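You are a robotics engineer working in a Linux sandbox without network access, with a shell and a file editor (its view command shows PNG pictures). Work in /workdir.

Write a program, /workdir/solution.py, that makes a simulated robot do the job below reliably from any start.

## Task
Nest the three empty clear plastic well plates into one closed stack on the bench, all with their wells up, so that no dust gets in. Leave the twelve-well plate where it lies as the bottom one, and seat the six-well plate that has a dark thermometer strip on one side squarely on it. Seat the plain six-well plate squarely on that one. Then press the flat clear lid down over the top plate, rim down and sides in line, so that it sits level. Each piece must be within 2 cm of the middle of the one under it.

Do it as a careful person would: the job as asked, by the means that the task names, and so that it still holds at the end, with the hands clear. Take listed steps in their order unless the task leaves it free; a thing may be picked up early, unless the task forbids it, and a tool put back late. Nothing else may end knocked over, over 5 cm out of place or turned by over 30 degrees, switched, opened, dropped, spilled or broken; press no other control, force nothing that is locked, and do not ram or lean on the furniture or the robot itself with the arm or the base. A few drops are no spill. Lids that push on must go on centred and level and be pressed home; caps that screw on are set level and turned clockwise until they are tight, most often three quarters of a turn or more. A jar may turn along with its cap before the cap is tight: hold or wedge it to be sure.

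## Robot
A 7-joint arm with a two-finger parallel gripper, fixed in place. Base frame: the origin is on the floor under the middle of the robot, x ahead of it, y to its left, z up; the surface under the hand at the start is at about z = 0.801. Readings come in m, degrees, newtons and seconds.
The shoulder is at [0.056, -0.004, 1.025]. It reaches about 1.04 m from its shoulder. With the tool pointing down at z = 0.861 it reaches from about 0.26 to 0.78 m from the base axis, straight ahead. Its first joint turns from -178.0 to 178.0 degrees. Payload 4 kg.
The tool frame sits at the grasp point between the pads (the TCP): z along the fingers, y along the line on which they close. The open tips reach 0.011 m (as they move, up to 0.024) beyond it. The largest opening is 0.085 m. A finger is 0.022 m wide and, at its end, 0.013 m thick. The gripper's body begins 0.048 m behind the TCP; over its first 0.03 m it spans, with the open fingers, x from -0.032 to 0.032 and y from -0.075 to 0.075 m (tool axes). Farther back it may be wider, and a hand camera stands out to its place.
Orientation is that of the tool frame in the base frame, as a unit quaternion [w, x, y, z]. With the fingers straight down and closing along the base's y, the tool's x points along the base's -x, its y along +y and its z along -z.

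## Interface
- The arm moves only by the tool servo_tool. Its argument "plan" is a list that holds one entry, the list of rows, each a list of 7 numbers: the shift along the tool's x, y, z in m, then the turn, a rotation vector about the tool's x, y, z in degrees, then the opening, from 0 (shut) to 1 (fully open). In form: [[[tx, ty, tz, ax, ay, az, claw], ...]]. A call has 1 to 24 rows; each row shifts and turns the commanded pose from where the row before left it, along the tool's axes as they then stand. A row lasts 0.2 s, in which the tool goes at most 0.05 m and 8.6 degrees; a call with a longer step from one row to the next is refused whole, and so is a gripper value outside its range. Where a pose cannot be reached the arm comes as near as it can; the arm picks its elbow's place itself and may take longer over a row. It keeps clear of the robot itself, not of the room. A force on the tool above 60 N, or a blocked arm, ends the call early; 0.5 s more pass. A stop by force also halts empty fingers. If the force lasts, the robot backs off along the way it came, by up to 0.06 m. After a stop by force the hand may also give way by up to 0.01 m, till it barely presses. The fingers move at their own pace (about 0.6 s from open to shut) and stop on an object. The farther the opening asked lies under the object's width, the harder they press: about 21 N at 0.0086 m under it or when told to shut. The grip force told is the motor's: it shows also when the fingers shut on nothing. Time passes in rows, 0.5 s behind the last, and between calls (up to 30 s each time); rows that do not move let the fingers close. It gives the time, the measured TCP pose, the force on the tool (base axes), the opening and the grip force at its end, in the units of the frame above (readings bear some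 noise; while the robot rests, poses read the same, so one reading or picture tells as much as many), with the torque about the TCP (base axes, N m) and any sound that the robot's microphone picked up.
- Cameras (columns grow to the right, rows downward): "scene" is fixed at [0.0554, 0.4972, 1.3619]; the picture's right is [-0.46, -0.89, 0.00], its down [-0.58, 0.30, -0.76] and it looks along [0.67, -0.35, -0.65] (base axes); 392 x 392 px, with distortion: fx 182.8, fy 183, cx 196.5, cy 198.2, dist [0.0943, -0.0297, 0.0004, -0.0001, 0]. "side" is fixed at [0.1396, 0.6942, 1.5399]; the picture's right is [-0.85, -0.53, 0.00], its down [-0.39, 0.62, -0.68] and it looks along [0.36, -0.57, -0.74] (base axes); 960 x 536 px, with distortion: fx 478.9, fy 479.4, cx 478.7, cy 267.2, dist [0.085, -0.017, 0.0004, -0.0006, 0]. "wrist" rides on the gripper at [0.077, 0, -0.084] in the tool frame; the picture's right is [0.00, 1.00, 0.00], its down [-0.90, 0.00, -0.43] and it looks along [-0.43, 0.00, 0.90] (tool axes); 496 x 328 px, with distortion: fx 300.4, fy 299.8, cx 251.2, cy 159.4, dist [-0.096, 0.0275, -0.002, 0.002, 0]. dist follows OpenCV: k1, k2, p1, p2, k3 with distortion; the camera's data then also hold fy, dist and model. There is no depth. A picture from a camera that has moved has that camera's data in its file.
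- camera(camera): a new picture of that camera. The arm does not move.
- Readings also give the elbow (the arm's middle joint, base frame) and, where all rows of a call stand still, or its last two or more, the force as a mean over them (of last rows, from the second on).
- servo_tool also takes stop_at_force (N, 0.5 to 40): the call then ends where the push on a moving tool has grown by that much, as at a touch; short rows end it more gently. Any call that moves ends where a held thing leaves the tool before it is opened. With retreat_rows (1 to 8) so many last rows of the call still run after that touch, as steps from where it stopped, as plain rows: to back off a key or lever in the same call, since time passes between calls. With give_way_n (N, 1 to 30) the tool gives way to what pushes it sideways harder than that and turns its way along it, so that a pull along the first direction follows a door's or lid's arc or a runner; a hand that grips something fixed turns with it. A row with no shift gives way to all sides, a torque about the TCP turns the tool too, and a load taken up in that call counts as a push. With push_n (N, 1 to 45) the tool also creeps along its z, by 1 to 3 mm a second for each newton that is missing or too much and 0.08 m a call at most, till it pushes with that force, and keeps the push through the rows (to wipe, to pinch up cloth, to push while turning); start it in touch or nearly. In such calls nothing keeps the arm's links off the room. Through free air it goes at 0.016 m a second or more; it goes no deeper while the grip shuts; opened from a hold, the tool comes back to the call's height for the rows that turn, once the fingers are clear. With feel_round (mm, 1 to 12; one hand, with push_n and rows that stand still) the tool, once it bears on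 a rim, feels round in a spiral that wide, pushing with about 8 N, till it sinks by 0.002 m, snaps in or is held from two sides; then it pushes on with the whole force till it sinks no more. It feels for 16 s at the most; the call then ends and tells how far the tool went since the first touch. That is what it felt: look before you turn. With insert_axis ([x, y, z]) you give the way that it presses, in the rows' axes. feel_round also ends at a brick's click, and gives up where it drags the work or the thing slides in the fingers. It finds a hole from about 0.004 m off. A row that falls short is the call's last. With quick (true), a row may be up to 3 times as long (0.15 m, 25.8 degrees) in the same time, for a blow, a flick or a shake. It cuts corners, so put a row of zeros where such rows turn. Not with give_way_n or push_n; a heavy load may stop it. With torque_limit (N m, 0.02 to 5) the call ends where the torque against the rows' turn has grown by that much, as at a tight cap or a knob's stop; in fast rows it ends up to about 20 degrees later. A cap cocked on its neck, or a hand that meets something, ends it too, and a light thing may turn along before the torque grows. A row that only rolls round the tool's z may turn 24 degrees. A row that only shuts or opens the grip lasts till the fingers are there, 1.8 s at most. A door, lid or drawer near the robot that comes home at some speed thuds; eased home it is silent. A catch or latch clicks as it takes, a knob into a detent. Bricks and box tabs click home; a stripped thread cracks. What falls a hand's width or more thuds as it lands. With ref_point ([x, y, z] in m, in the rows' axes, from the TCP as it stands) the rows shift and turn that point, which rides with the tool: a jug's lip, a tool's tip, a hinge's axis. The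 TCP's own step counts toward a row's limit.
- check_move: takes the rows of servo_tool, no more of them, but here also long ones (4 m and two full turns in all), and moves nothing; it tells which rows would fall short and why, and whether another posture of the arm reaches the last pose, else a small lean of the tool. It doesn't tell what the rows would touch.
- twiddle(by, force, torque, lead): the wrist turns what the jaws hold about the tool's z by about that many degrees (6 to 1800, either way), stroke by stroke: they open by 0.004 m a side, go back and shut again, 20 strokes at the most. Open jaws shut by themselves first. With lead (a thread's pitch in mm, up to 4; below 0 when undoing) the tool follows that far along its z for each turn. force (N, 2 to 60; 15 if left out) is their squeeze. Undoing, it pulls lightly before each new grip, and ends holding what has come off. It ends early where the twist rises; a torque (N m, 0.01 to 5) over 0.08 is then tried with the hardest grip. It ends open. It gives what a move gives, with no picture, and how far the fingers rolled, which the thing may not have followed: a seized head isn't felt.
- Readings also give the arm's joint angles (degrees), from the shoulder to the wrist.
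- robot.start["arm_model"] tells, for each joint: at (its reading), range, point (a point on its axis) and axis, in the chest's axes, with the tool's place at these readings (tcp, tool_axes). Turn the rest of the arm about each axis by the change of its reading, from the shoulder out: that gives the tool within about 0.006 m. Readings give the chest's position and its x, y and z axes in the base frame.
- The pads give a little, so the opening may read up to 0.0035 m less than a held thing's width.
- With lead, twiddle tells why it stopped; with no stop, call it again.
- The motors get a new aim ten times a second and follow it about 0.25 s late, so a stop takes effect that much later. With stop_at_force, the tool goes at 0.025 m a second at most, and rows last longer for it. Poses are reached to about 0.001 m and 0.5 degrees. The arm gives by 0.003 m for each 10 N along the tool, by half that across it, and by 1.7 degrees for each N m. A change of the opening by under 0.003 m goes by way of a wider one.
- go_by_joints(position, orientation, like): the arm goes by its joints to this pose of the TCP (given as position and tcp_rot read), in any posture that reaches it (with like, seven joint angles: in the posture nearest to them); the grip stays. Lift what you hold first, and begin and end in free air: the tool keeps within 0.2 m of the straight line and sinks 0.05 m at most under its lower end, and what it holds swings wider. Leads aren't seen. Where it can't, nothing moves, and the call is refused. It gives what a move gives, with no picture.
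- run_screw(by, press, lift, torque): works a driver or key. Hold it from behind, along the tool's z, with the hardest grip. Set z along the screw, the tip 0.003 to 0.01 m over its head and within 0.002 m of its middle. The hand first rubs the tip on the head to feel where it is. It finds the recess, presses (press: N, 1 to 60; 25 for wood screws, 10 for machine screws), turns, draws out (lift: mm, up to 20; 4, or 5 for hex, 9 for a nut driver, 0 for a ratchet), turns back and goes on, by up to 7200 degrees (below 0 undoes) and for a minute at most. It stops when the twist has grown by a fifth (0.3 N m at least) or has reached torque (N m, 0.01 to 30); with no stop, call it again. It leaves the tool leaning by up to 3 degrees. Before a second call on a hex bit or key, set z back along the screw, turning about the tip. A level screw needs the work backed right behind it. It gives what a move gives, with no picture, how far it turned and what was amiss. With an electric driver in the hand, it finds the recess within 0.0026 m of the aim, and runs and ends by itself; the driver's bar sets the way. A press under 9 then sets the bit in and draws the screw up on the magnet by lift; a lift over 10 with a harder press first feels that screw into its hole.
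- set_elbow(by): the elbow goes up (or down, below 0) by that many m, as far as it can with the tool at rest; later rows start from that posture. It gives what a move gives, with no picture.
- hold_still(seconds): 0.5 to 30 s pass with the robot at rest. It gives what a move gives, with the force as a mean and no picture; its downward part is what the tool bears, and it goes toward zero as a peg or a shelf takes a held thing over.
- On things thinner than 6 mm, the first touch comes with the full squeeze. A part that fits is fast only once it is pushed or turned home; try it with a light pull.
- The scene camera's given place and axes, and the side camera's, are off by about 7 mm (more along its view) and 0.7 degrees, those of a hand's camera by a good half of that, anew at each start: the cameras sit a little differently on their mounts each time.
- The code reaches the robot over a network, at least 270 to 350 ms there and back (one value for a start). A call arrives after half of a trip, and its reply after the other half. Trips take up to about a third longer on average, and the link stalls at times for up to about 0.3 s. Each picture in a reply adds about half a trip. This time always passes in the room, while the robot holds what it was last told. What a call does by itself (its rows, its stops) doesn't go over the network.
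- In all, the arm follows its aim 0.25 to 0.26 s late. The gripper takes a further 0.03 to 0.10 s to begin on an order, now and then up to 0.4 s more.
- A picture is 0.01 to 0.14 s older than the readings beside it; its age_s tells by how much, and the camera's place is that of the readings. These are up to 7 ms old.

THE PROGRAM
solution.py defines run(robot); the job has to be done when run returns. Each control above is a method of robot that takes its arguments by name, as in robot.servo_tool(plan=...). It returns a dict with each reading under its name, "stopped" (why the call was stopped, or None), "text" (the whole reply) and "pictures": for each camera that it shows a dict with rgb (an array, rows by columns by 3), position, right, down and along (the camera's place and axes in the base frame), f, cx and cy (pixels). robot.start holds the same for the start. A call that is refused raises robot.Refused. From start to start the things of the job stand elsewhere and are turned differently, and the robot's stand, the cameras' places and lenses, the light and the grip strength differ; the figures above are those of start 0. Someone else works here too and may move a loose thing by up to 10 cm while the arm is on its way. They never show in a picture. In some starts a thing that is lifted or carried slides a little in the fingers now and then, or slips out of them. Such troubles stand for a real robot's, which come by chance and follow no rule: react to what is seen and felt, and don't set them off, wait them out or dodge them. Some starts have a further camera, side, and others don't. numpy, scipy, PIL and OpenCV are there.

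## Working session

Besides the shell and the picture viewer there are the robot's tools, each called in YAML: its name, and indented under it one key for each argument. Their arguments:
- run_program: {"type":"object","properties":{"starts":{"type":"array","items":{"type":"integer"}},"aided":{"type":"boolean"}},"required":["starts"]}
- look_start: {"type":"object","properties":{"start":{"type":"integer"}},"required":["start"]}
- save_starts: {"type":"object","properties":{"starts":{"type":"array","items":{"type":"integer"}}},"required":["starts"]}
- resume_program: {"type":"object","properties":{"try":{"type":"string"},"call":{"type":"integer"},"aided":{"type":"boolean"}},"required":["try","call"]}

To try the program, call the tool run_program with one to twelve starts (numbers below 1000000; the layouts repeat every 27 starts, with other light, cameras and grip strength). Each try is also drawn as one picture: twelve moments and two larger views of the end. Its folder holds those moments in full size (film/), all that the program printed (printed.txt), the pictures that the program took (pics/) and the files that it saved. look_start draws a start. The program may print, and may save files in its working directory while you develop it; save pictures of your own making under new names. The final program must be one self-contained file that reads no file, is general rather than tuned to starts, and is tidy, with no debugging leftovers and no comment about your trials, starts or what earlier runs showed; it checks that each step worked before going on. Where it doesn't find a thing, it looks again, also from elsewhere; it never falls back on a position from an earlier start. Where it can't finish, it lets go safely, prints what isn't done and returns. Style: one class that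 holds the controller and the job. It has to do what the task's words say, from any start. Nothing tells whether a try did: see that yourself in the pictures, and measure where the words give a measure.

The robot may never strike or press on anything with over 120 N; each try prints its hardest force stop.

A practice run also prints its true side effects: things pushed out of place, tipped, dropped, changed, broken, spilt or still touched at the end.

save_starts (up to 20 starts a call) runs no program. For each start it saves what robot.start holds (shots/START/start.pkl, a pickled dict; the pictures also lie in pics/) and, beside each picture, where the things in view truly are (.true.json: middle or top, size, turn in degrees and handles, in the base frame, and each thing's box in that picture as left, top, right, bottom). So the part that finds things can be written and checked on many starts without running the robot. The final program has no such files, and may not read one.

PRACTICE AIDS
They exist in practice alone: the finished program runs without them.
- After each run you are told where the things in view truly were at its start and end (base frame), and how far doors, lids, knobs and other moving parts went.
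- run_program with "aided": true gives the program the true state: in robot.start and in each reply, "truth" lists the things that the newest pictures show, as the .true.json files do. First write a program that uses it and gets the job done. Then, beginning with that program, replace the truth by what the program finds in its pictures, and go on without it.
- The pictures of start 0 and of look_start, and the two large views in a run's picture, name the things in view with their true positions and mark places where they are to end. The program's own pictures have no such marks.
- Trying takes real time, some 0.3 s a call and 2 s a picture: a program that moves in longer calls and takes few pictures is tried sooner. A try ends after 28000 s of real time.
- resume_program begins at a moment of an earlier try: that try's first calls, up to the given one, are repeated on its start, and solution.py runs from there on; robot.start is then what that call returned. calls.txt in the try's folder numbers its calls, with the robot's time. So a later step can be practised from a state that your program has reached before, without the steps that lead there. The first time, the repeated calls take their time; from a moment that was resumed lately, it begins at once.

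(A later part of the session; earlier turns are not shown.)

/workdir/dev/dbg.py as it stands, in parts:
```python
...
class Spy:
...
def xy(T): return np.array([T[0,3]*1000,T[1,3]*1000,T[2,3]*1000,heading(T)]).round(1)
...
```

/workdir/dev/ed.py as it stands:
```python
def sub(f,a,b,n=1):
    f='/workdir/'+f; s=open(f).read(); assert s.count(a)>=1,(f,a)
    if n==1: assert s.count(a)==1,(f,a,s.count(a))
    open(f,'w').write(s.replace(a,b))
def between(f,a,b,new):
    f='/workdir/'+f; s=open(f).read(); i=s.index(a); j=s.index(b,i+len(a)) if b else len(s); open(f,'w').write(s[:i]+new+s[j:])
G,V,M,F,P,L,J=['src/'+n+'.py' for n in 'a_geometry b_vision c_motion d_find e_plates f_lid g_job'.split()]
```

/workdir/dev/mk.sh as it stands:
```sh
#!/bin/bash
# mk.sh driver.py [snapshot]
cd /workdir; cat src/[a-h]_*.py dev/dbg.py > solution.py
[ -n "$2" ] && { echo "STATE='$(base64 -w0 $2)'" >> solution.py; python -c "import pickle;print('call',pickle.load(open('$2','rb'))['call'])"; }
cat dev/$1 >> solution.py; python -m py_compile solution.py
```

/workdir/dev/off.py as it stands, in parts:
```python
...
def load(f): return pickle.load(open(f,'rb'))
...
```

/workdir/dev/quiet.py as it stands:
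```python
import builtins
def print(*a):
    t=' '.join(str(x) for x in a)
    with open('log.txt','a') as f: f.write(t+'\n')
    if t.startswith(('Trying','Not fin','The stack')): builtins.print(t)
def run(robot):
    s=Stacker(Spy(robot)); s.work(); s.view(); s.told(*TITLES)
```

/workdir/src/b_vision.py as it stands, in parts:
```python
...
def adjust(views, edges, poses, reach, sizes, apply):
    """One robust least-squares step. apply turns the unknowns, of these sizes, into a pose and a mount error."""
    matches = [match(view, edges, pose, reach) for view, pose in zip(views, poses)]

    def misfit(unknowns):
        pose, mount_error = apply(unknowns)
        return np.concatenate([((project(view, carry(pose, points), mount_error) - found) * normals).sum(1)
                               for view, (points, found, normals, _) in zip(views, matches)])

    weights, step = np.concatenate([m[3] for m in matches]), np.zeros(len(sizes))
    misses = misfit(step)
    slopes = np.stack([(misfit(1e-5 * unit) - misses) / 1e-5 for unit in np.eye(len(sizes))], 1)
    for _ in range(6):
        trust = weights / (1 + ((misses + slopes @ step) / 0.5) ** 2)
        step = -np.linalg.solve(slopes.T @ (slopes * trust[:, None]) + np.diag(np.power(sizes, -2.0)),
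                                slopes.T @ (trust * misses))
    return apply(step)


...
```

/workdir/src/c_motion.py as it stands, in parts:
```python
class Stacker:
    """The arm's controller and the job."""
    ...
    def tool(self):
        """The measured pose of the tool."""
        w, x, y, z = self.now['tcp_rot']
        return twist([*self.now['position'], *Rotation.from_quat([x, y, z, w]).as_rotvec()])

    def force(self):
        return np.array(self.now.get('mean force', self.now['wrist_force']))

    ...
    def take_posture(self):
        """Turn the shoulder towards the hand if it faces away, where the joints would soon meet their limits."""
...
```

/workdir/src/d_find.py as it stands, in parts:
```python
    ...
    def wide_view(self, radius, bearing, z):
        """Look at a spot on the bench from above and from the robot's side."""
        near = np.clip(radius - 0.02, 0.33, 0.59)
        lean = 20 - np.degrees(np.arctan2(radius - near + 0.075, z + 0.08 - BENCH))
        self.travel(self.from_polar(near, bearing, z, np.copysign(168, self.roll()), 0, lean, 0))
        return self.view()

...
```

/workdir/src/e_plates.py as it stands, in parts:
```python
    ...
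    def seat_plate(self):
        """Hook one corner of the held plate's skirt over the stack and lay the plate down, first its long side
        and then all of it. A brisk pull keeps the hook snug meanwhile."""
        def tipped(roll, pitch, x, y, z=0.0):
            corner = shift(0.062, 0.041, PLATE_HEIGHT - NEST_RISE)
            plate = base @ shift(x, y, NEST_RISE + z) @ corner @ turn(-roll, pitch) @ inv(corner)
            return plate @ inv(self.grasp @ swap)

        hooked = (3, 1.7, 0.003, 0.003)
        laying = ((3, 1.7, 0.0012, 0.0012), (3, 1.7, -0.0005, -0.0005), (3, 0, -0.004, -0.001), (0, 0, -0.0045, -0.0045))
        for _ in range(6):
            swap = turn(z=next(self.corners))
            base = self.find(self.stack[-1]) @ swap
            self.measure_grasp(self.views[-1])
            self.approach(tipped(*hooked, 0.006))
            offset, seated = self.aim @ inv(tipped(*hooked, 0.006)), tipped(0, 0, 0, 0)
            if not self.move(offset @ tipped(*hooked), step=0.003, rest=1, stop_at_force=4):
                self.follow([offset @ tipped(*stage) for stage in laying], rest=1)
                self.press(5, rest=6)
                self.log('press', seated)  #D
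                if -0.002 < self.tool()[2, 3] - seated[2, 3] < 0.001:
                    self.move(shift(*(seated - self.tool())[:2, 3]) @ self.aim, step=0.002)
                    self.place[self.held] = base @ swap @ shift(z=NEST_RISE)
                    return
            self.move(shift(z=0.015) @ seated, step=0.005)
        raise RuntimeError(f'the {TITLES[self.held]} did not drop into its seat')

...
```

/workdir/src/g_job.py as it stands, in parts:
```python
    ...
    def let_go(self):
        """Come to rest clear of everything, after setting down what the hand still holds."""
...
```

resume_program:
  try: "053_start74"
  call: 68
  aided: true

```text
start 74: the program ran to its end; ended at 133 s after 4 calls; force stops 0; side effects: none; picture: runs/055_start74/film.png
truly, at the start (base frame, m): six-well plate with thermometer strip middle [0.61, -0.064, 0.811], turned 3.0 degrees; twelve-well plate middle [0.364, -0.055, 0.81], turned -74.0 degrees; six-well plate middle [0.628, -0.347, 0.811], turned -83.0 degrees; well plate lid middle [0.411, -0.655, 0.805], turned -176.0 degrees; apply button middle [0.628, -0.139, 0.834], slid to -0.0 (shut 0.0, open 0.004); feed button middle [0.628, -0.177, 0.834], slid to -0.0 (shut 0.0, open 0.004); reset button middle [0.628, -0.214, 0.834], slid to -0.0 (shut 0.0, open 0.004); labeller power switch middle [0.628, -0.251, 0.839], turned to 60.0 degrees (shut 0.0, open 60.0); printer cover middle [0.823, -0.087, 1.012], turned to -0.0 degrees (shut 0.0, open 165.0); print head lever middle [0.8, 0.092, 0.994], turned to -0.0 degrees (shut 0.0, open 85.0); ribbon supply knob middle [0.875, -0.031, 1.054], turned to 0.0 degrees (shut 0.0, open 360.0); ribbon take-up knob middle [0.873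, 0.062, 1.053], turned to 0.0 degrees (shut 0.0, open 360.0); liner rewind knob middle [0.875, -0.079, 0.916], turned to 0.0 degrees (shut 0.0, open 360.0)
truly, at the end (base frame, m): six-well plate with thermometer strip middle [0.37, -0.058, 0.828], turned 107.0 degrees; twelve-well plate middle [0.37, -0.058, 0.81], turned -73.0 degrees; six-well plate middle [0.628, -0.347, 0.811], turned -83.0 degrees; well plate lid middle [0.411, -0.655, 0.805], turned -176.0 degrees; apply button middle [0.628, -0.139, 0.834], slid to -0.0 (shut 0.0, open 0.004); feed button middle [0.628, -0.177, 0.834], slid to -0.0 (shut 0.0, open 0.004); reset button middle [0.628, -0.214, 0.834], slid to -0.0 (shut 0.0, open 0.004); labeller power switch middle [0.628, -0.251, 0.839], turned to 60.0 degrees (shut 0.0, open 60.0)
truly, parts that move: apply button slides from 0 (shut) to 4 (open) mm: -0 at the start, -0 to -0 on the way, -0 at the end; feed button slides from 0 (shut) to 4 (open) mm: -0 at the start, -0 to -0 on the way, -0 at the end; reset button slides from 0 (shut) to 4 (open) mm: -0 at the start, -0 to -0 on the way, -0 at the end; labeller power switch turns from 0 (shut) to 60 (open) degrees: 60 at the start, 60 to 60 on the way, 60 at the end; printer cover turns from 0 (shut) to 165 (open) degrees: -0 at the start, -0 to -0 on the way, -0 at the end; print head lever turns from 0 (shut) to 85 (open) degrees: -0 at the start, -0 to -0 on the way, -0 at the end; ribbon supply knob turns from 0 (shut) to 360 (open) degrees: 0 at the start, 0 to 0 on the way, 0 at the end; ribbon take-up knob turns from 0 (shut) to 360 (open) degrees: 0 at the start, 0 to 0 on the way, 0 at the end
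time: 126.8
position: [0.3707, -0.0585, 0.8491]
tcp_rot: [0.004, 0.804, -0.594, 0.001]
wrist_force: [-0.8, -1.9, 5.9]
mean force: [-0.25, -0.79, 4.29]
moment: [0.21, -0.03, -0.01]
gripper_width: 0.012
{'name': 'six-well plate with thermometer strip', 'centre': [0.37, -0.058, 0.828], 'size': [0.128, 0.086, 0.02], 'yaw': 107.0, 'tilt': 0, 'foot_top_z': [0.818, 0.838]} {'name': 'twelve-well plate', 'centre': [0.37, -0.058, 0.81], 'size': [0.128, 0.085, 0.02], 'yaw': -73.0, 'tilt': 0, 'foot_top_z': [0.8, 0.82]}
```

```bash
cd /workdir; python - <<'E'
exec(open('dev/ed.py').read())
sub(P,"        for _ in range(6):\n            swap","        for slack in (0.001, 0.0012, 0.0017, 0.0022, 0.0028, 0.0028):\n            swap")
sub(P,"seated[2, 3] < 0.001:","seated[2, 3] < slack:")
E
grep -B8 -A12 "met something" runs/053_start84/log.txt | cut -c1-190; cat > dev/g12.py <<'E'
def run(robot):
    s=Stacker(Spy(robot)); s.take_posture()
    for st in islice(s.stations,39):
        try:
            s.wide_view(*st)
            if norm(s.force())>3: print('force',st,s.force())
        except RuntimeError as e: print(st,e,xy(s.tool())); s.let_go()
E
dev/mk.sh g12.py; python - <<'E'
import json,glob
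for n in range(27):
    T={}
    for f in glob.glob(f'/workdir/shots/{n}/pics/*.true.json'):
        t=json.load(open(f)); t=t['things'] if isinstance(t,dict) else t
        for x in t: T[x['name']]=x
    print(n,T.get('printer cover',{}).get('centre'),end='; ')
E
```

```text
   strip [0.15 0.39] [0.3 8.3]
   strip [0.15 0.39] [0.3 8.3]
   strip [0.15 0.39] [0.3 8.3]
   strip [0.15 0.39] [0.3 8.3]
   pinch 31.00
   grasp 0.77 [ -1.41   0.32 -30.67   0.3    0.47   0.16]
   inspect twelve 0.60 [550.8 136.8 800.  165.3] t0
   grasp 0.75 [ -1.41   0.34 -30.64   0.24   0.42   0.16]
Trying again: the hand met something on its way.
   at 113.8 [553.6 146.5 859.3 165.8] 0.0117
      TRUE strip [553 146 833] -14.0 t2 [0.82, 0.846] plain [721  98 810] -126.0 t0 [0.8, 0.82] lid [ 746 -147  805] 149.0 t0 [0.8, 0.81]
   inspect strip 0.71 [471.7 327.3 800.   26. ] t0
   pinch 31.30
   grasp 0.76 [ -0.3    0.34 -31.03   0.28   0.24   0.13]
   inspect twelve 0.58 [551.  136.5 800.  165.3] t0
   grasp 0.74 [ -0.29   0.36 -31.03   0.19   0.21   0.1 ]
  160 press    [-5.9 -5.   0.4 -0.   0.2  0.1] F [1.3 0.4 4.2] M [ 0.18 -0.13 -0.03] w 12.4 
   misfit 0.52 0.74 [-0.14  0.    0.57  0.04  0.47 -0.02]
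== stacked strip 169.1
   inspect plain 0.84 [721.1  98.3 800.   53.9] t0
   pinch 30.40
0 None; 1 None; 2 [0.644, 0.521, 1.012]; 3 [0.679, 0.485, 1.012]; 4 None; 5 None; 6 None; 7 None; 8 None; 9 None; 10 None; 11 [0.644, 0.45, 1.012]; 12 [0.608, 0.485, 1.012]; 13 [0.644, 0.52, 1.012]; 14 None; 15 [0.608, 0.556, 1.012]; 16 None; 17 [0.679, 0.485, 1.012]; 18 [0.644, 0.52, 1.012]; 19 [0.679, 0.485, 1.012]; 20 [0.823, -0.087, 1.012]; 21 [0.714, 0.521, 1.012]; 22 [0.644, 0.521, 1.012]; 23 [0.608, 0.485, 1.012]; 24 [0.608, 0.556, 1.012]; 25 [0.644, 0.521, 1.012]; 26 None; 
```

run_program:
  starts: [12,11,15]
  aided: true

```text
start 12: the program ran to its end; ended at 123 s after 79 calls; force stops 0; side effects: none; picture: runs/056_start12/film.png
truly, at the start (base frame, m): six-well plate with thermometer strip middle [0.295, 0.455, 0.81], turned 36.0 degrees; twelve-well plate middle [0.319, 0.161, 0.81], turned -119.0 degrees; six-well plate middle [0.589, 0.13, 0.81], turned -35.0 degrees; well plate lid middle [0.476, -0.008, 0.805], turned 28.0 degrees; feed button middle [0.533, 0.284, 0.834], slid to -0.0 (shut 0.0, open 0.004); reset button middle [0.56, 0.258, 0.834], slid to -0.0 (shut 0.0, open 0.004); apply button middle [0.507, 0.311, 0.834], slid to -0.0 (shut 0.0, open 0.004); labeller power switch middle [0.586, 0.231, 0.839], turned to 60.0 degrees (shut 0.0, open 60.0); printer cover middle [0.608, 0.485, 1.012], turned to -0.0 degrees (shut 0.0, open 165.0)
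truly, at the end (base frame, m): six-well plate with thermometer strip middle [0.295, 0.455, 0.81], turned 36.0 degrees; twelve-well plate middle [0.319, 0.161, 0.81], turned -119.0 degrees; six-well plate middle [0.589, 0.13, 0.81], turned -35.0 degrees; well plate lid middle [0.476, -0.008, 0.805], turned 28.0 degrees; print head lever middle [0.465, 0.595, 0.994], turned to -0.0 degrees (shut 0.0, open 85.0); apply button middle [0.507, 0.311, 0.834], slid to -0.0 (shut 0.0, open 0.004); ribbon take-up knob middle [0.538, 0.626, 1.053], turned to 0.0 degrees (shut 0.0, open 360.0); printer cover middle [0.608, 0.485, 1.012], turned to -0.0 degrees (shut 0.0, open 165.0); wing screw middle [0.458, 0.697, 0.84], turned to 0.0 degrees (shut 0.0, open 180.0); ribbon supply knob middle [0.605, 0.562, 1.054], turned to 0.0 degrees (shut 0.0, open 360.0); feed button middle [0.533, 0.284, 0.834], slid to -0.0 (shut 0.0, open 0.004); liner rewind knob middle [0.639, 0.528, 0.916], turned to 0.0 degrees (shut 0.0, open 360.0); reset button middle [0.56, 0.258, 0.834], slid to -0.0 (shut 0.0, open 0.004); applicator swing arm middle [0.484, 0.756, 1.045], turned to -0.0 degrees (shut 0.0, open 104.0); label reel middle [0.694, 0.494, 1.012], turned -45.0 degrees; labeller power switch middle [0.586, 0.231, 0.839], turned to 60.0 degrees (shut 0.0, open 60.0)
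truly, parts that move: feed button slides from 0 (shut) to 4 (open) mm: -0 at the start, -0 to -0 on the way, -0 at the end; reset button slides from 0 (shut) to 4 (open) mm: -0 at the start, -0 to -0 on the way, -0 at the end; apply button slides from 0 (shut) to 4 (open) mm: -0 at the start, -0 to -0 on the way, -0 at the end; labeller power switch turns from 0 (shut) to 60 (open) degrees: 60 at the start, 60 to 60 on the way, 60 at the end; printer cover turns from 0 (shut) to 165 (open) degrees: -0 at the start, -0 to -0 on the way, -0 at the end; print head lever turns from 0 (shut) to 85 (open) degrees: -0 at the start, -0 to -0 on the way, -0 at the end; ribbon take-up knob turns from 0 (shut) to 360 (open) degrees: 0 at the start, 0 to 0 on the way, 0 at the end; ribbon supply knob turns from 0 (shut) to 360 (open) degrees: 0 at the start, 0 to 0 on the way, 0 at the end

start 11: the program ran to its end; ended at 125 s after 79 calls; force stops 0; side effects: none; picture: runs/056_start11/film.png
truly, at the start (base frame, m): six-well plate with thermometer strip middle [0.495, 0.357, 0.811], turned -42.0 degrees; twelve-well plate middle [0.415, 0.183, 0.81], turned -151.0 degrees; six-well plate middle [0.617, 0.096, 0.81], turned 142.0 degrees; well plate lid middle [0.462, 0.002, 0.805], turned -118.0 degrees; feed button middle [0.569, 0.249, 0.834], slid to -0.0 (shut 0.0, open 0.004); reset button middle [0.595, 0.222, 0.834], slid to -0.0 (shut 0.0, open 0.004); apply button middle [0.542, 0.275, 0.834], slid to -0.0 (shut 0.0, open 0.004); labeller power switch middle [0.621, 0.196, 0.839], turned to 60.0 degrees (shut 0.0, open 60.0); printer cover middle [0.644, 0.45, 1.012], turned to -0.0 degrees (shut 0.0, open 165.0)
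truly, at the end (base frame, m): six-well plate with thermometer strip middle [0.495, 0.357, 0.811], turned -42.0 degrees; twelve-well plate middle [0.415, 0.183, 0.81], turned -151.0 degrees; six-well plate middle [0.617, 0.096, 0.81], turned 142.0 degrees; well plate lid middle [0.462, 0.002, 0.805], turned -118.0 degrees; print head lever middle [0.5, 0.56, 0.994], turned to -0.0 degrees (shut 0.0, open 85.0); print head middle [0.561, 0.608, 0.961], slid to -0.0 (shut 0.0, open 0.01); wing screw middle [0.493, 0.662, 0.84], turned to 0.0 degrees (shut 0.0, open 180.0); pinch roller lever middle [0.526, 0.659, 0.886], turned to 0.0 degrees (shut 0.0, open 50.0); ribbon take-up knob middle [0.573, 0.59, 1.053], turned to 0.0 degrees (shut 0.0, open 360.0); applicator pad middle [0.533, 0.688, 0.964], slid to 0.0 (shut 0.0, open 0.09); printer cover middle [0.644, 0.45, 1.012], turned to -0.0 degrees (shut 0.0, open 165.0); apply button middle [0.542, 0.275, 0.834], slid to -0.0 (shut 0.0, open 0.004); ribbon supply knob middle [0.64, 0.526, 1.054], turned to 0.0 degrees (shut 0.0, open 360.0); applicator swing arm middle [0.519, 0.72, 1.045], turned to -0.0 degrees (shut 0.0, open 104.0); liner rewind knob middle [0.674, 0.493, 0.916], turned to 0.0 degrees (shut 0.0, open 360.0); feed button middle [0.569, 0.249, 0.834], slid to -0.0 (shut 0.0, open 0.004)
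truly, parts that move: feed button slides from 0 (shut) to 4 (open) mm: -0 at the start, -0 to -0 on the way, -0 at the end; reset button slides from 0 (shut) to 4 (open) mm: -0 at the start, -0 to -0 on the way, -0 at the end; apply button slides from 0 (shut) to 4 (open) mm: -0 at the start, -0 to -0 on the way, -0 at the end; labeller power switch turns from 0 (shut) to 60 (open) degrees: 60 at the start, 60 to 60 on the way, 60 at the end; printer cover turns from 0 (shut) to 165 (open) degrees: -0 at the start, -0 to -0 on the way, -0 at the end; print head lever turns from 0 (shut) to 85 (open) degrees: -0 at the start, -0 to -0 on the way, -0 at the end; ribbon take-up knob turns from 0 (shut) to 360 (open) degrees: 0 at the start, 0 to 0 on the way, 0 at the end; print head slides from 0 (shut) to 10 (open) mm: -0 at the start, -0 to -0 on the way, -0 at the end

start 15: the program ran to its end; ended at 115 s after 78 calls; force stops 0; side effects: none; picture: runs/056_start15/film.png
truly, at the start (base frame, m): six-well plate with thermometer strip middle [0.33, 0.531, 0.81], turned 51.0 degrees; twelve-well plate middle [0.361, 0.199, 0.81], turned 32.0 degrees; six-well plate middle [0.614, 0.216, 0.81], turned -1.0 degrees; well plate lid middle [0.614, -0.116, 0.805], turned -97.0 degrees; apply button middle [0.507, 0.381, 0.834], slid to -0.0 (shut 0.0, open 0.004); feed button middle [0.533, 0.355, 0.834], slid to -0.0 (shut 0.0, open 0.004); reset button middle [0.56, 0.328, 0.834], slid to -0.0 (shut 0.0, open 0.004); labeller power switch middle [0.586, 0.302, 0.839], turned to 60.0 degrees (shut 0.0, open 60.0); printer cover middle [0.608, 0.556, 1.012], turned to -0.0 degrees (shut 0.0, open 165.0); ribbon supply knob middle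 [0.605, 0.632, 1.054], turned to 0.0 degrees (shut 0.0, open 360.0); ribbon take-up knob middle [0.538, 0.697, 1.053], turned to 0.0 degrees (shut 0.0, open 360.0); liner rewind knob middle [0.639, 0.599, 0.916], turned to 0.0 degrees (shut 0.0, open 360.0)
truly, at the end (base frame, m): six-well plate with thermometer strip middle [0.33, 0.531, 0.81], turned 51.0 degrees; twelve-well plate middle [0.361, 0.199, 0.81], turned 32.0 degrees; six-well plate middle [0.614, 0.216, 0.81], turned -1.0 degrees; well plate lid middle [0.614, -0.116, 0.805], turned -97.0 degrees; apply button middle [0.507, 0.381, 0.834], slid to -0.0 (shut 0.0, open 0.004); feed button middle [0.533, 0.355, 0.834], slid to -0.0 (shut 0.0, open 0.004); printer cover middle [0.608, 0.556, 1.012], turned to -0.0 degrees (shut 0.0, open 165.0); reset button middle [0.56, 0.328, 0.834], slid to -0.0 (shut 0.0, open 0.004); labeller power switch middle [0.586, 0.302, 0.839], turned to 60.0 degrees (shut 0.0, open 60.0); liner rewind knob middle [0.639, 0.599, 0.916], turned to 0.0 degrees (shut 0.0, open 360.0); ribbon take-up knob middle [0.538, 0.697, 1.053], turned to 0.0 degrees (shut 0.0, open 360.0); ribbon supply knob middle [0.605, 0.632, 1.054], turned to 0.0 degrees (shut 0.0, open 360.0); label reel middle [0.694, 0.565, 1.012], turned -45.0 degrees
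truly, parts that move: apply button slides from 0 (shut) to 4 (open) mm: -0 at the start, -0 to -0 on the way, -0 at the end; feed button slides from 0 (shut) to 4 (open) mm: -0 at the start, -0 to -0 on the way, -0 at the end; reset button slides from 0 (shut) to 4 (open) mm: -0 at the start, -0 to -0 on the way, -0 at the end; labeller power switch turns from 0 (shut) to 60 (open) degrees: 60 at the start, 60 to 60 on the way, 60 at the end; printer cover turns from 0 (shut) to 165 (open) degrees: -0 at the start, -0 to -0 on the way, -0 at the end; ribbon supply knob turns from 0 (shut) to 360 (open) degrees: 0 at the start, 0 to 0 on the way, 0 at the end; ribbon take-up knob turns from 0 (shut) to 360 (open) degrees: 0 at the start, 0 to 0 on the way, 0 at the end; liner rewind knob turns from 0 (shut) to 360 (open) degrees: 0 at the start, 0 to 0 on the way, 0 at the end
```

```bash
cd /workdir; dev/mk.sh quiet.py
```

```text
(no output)
```

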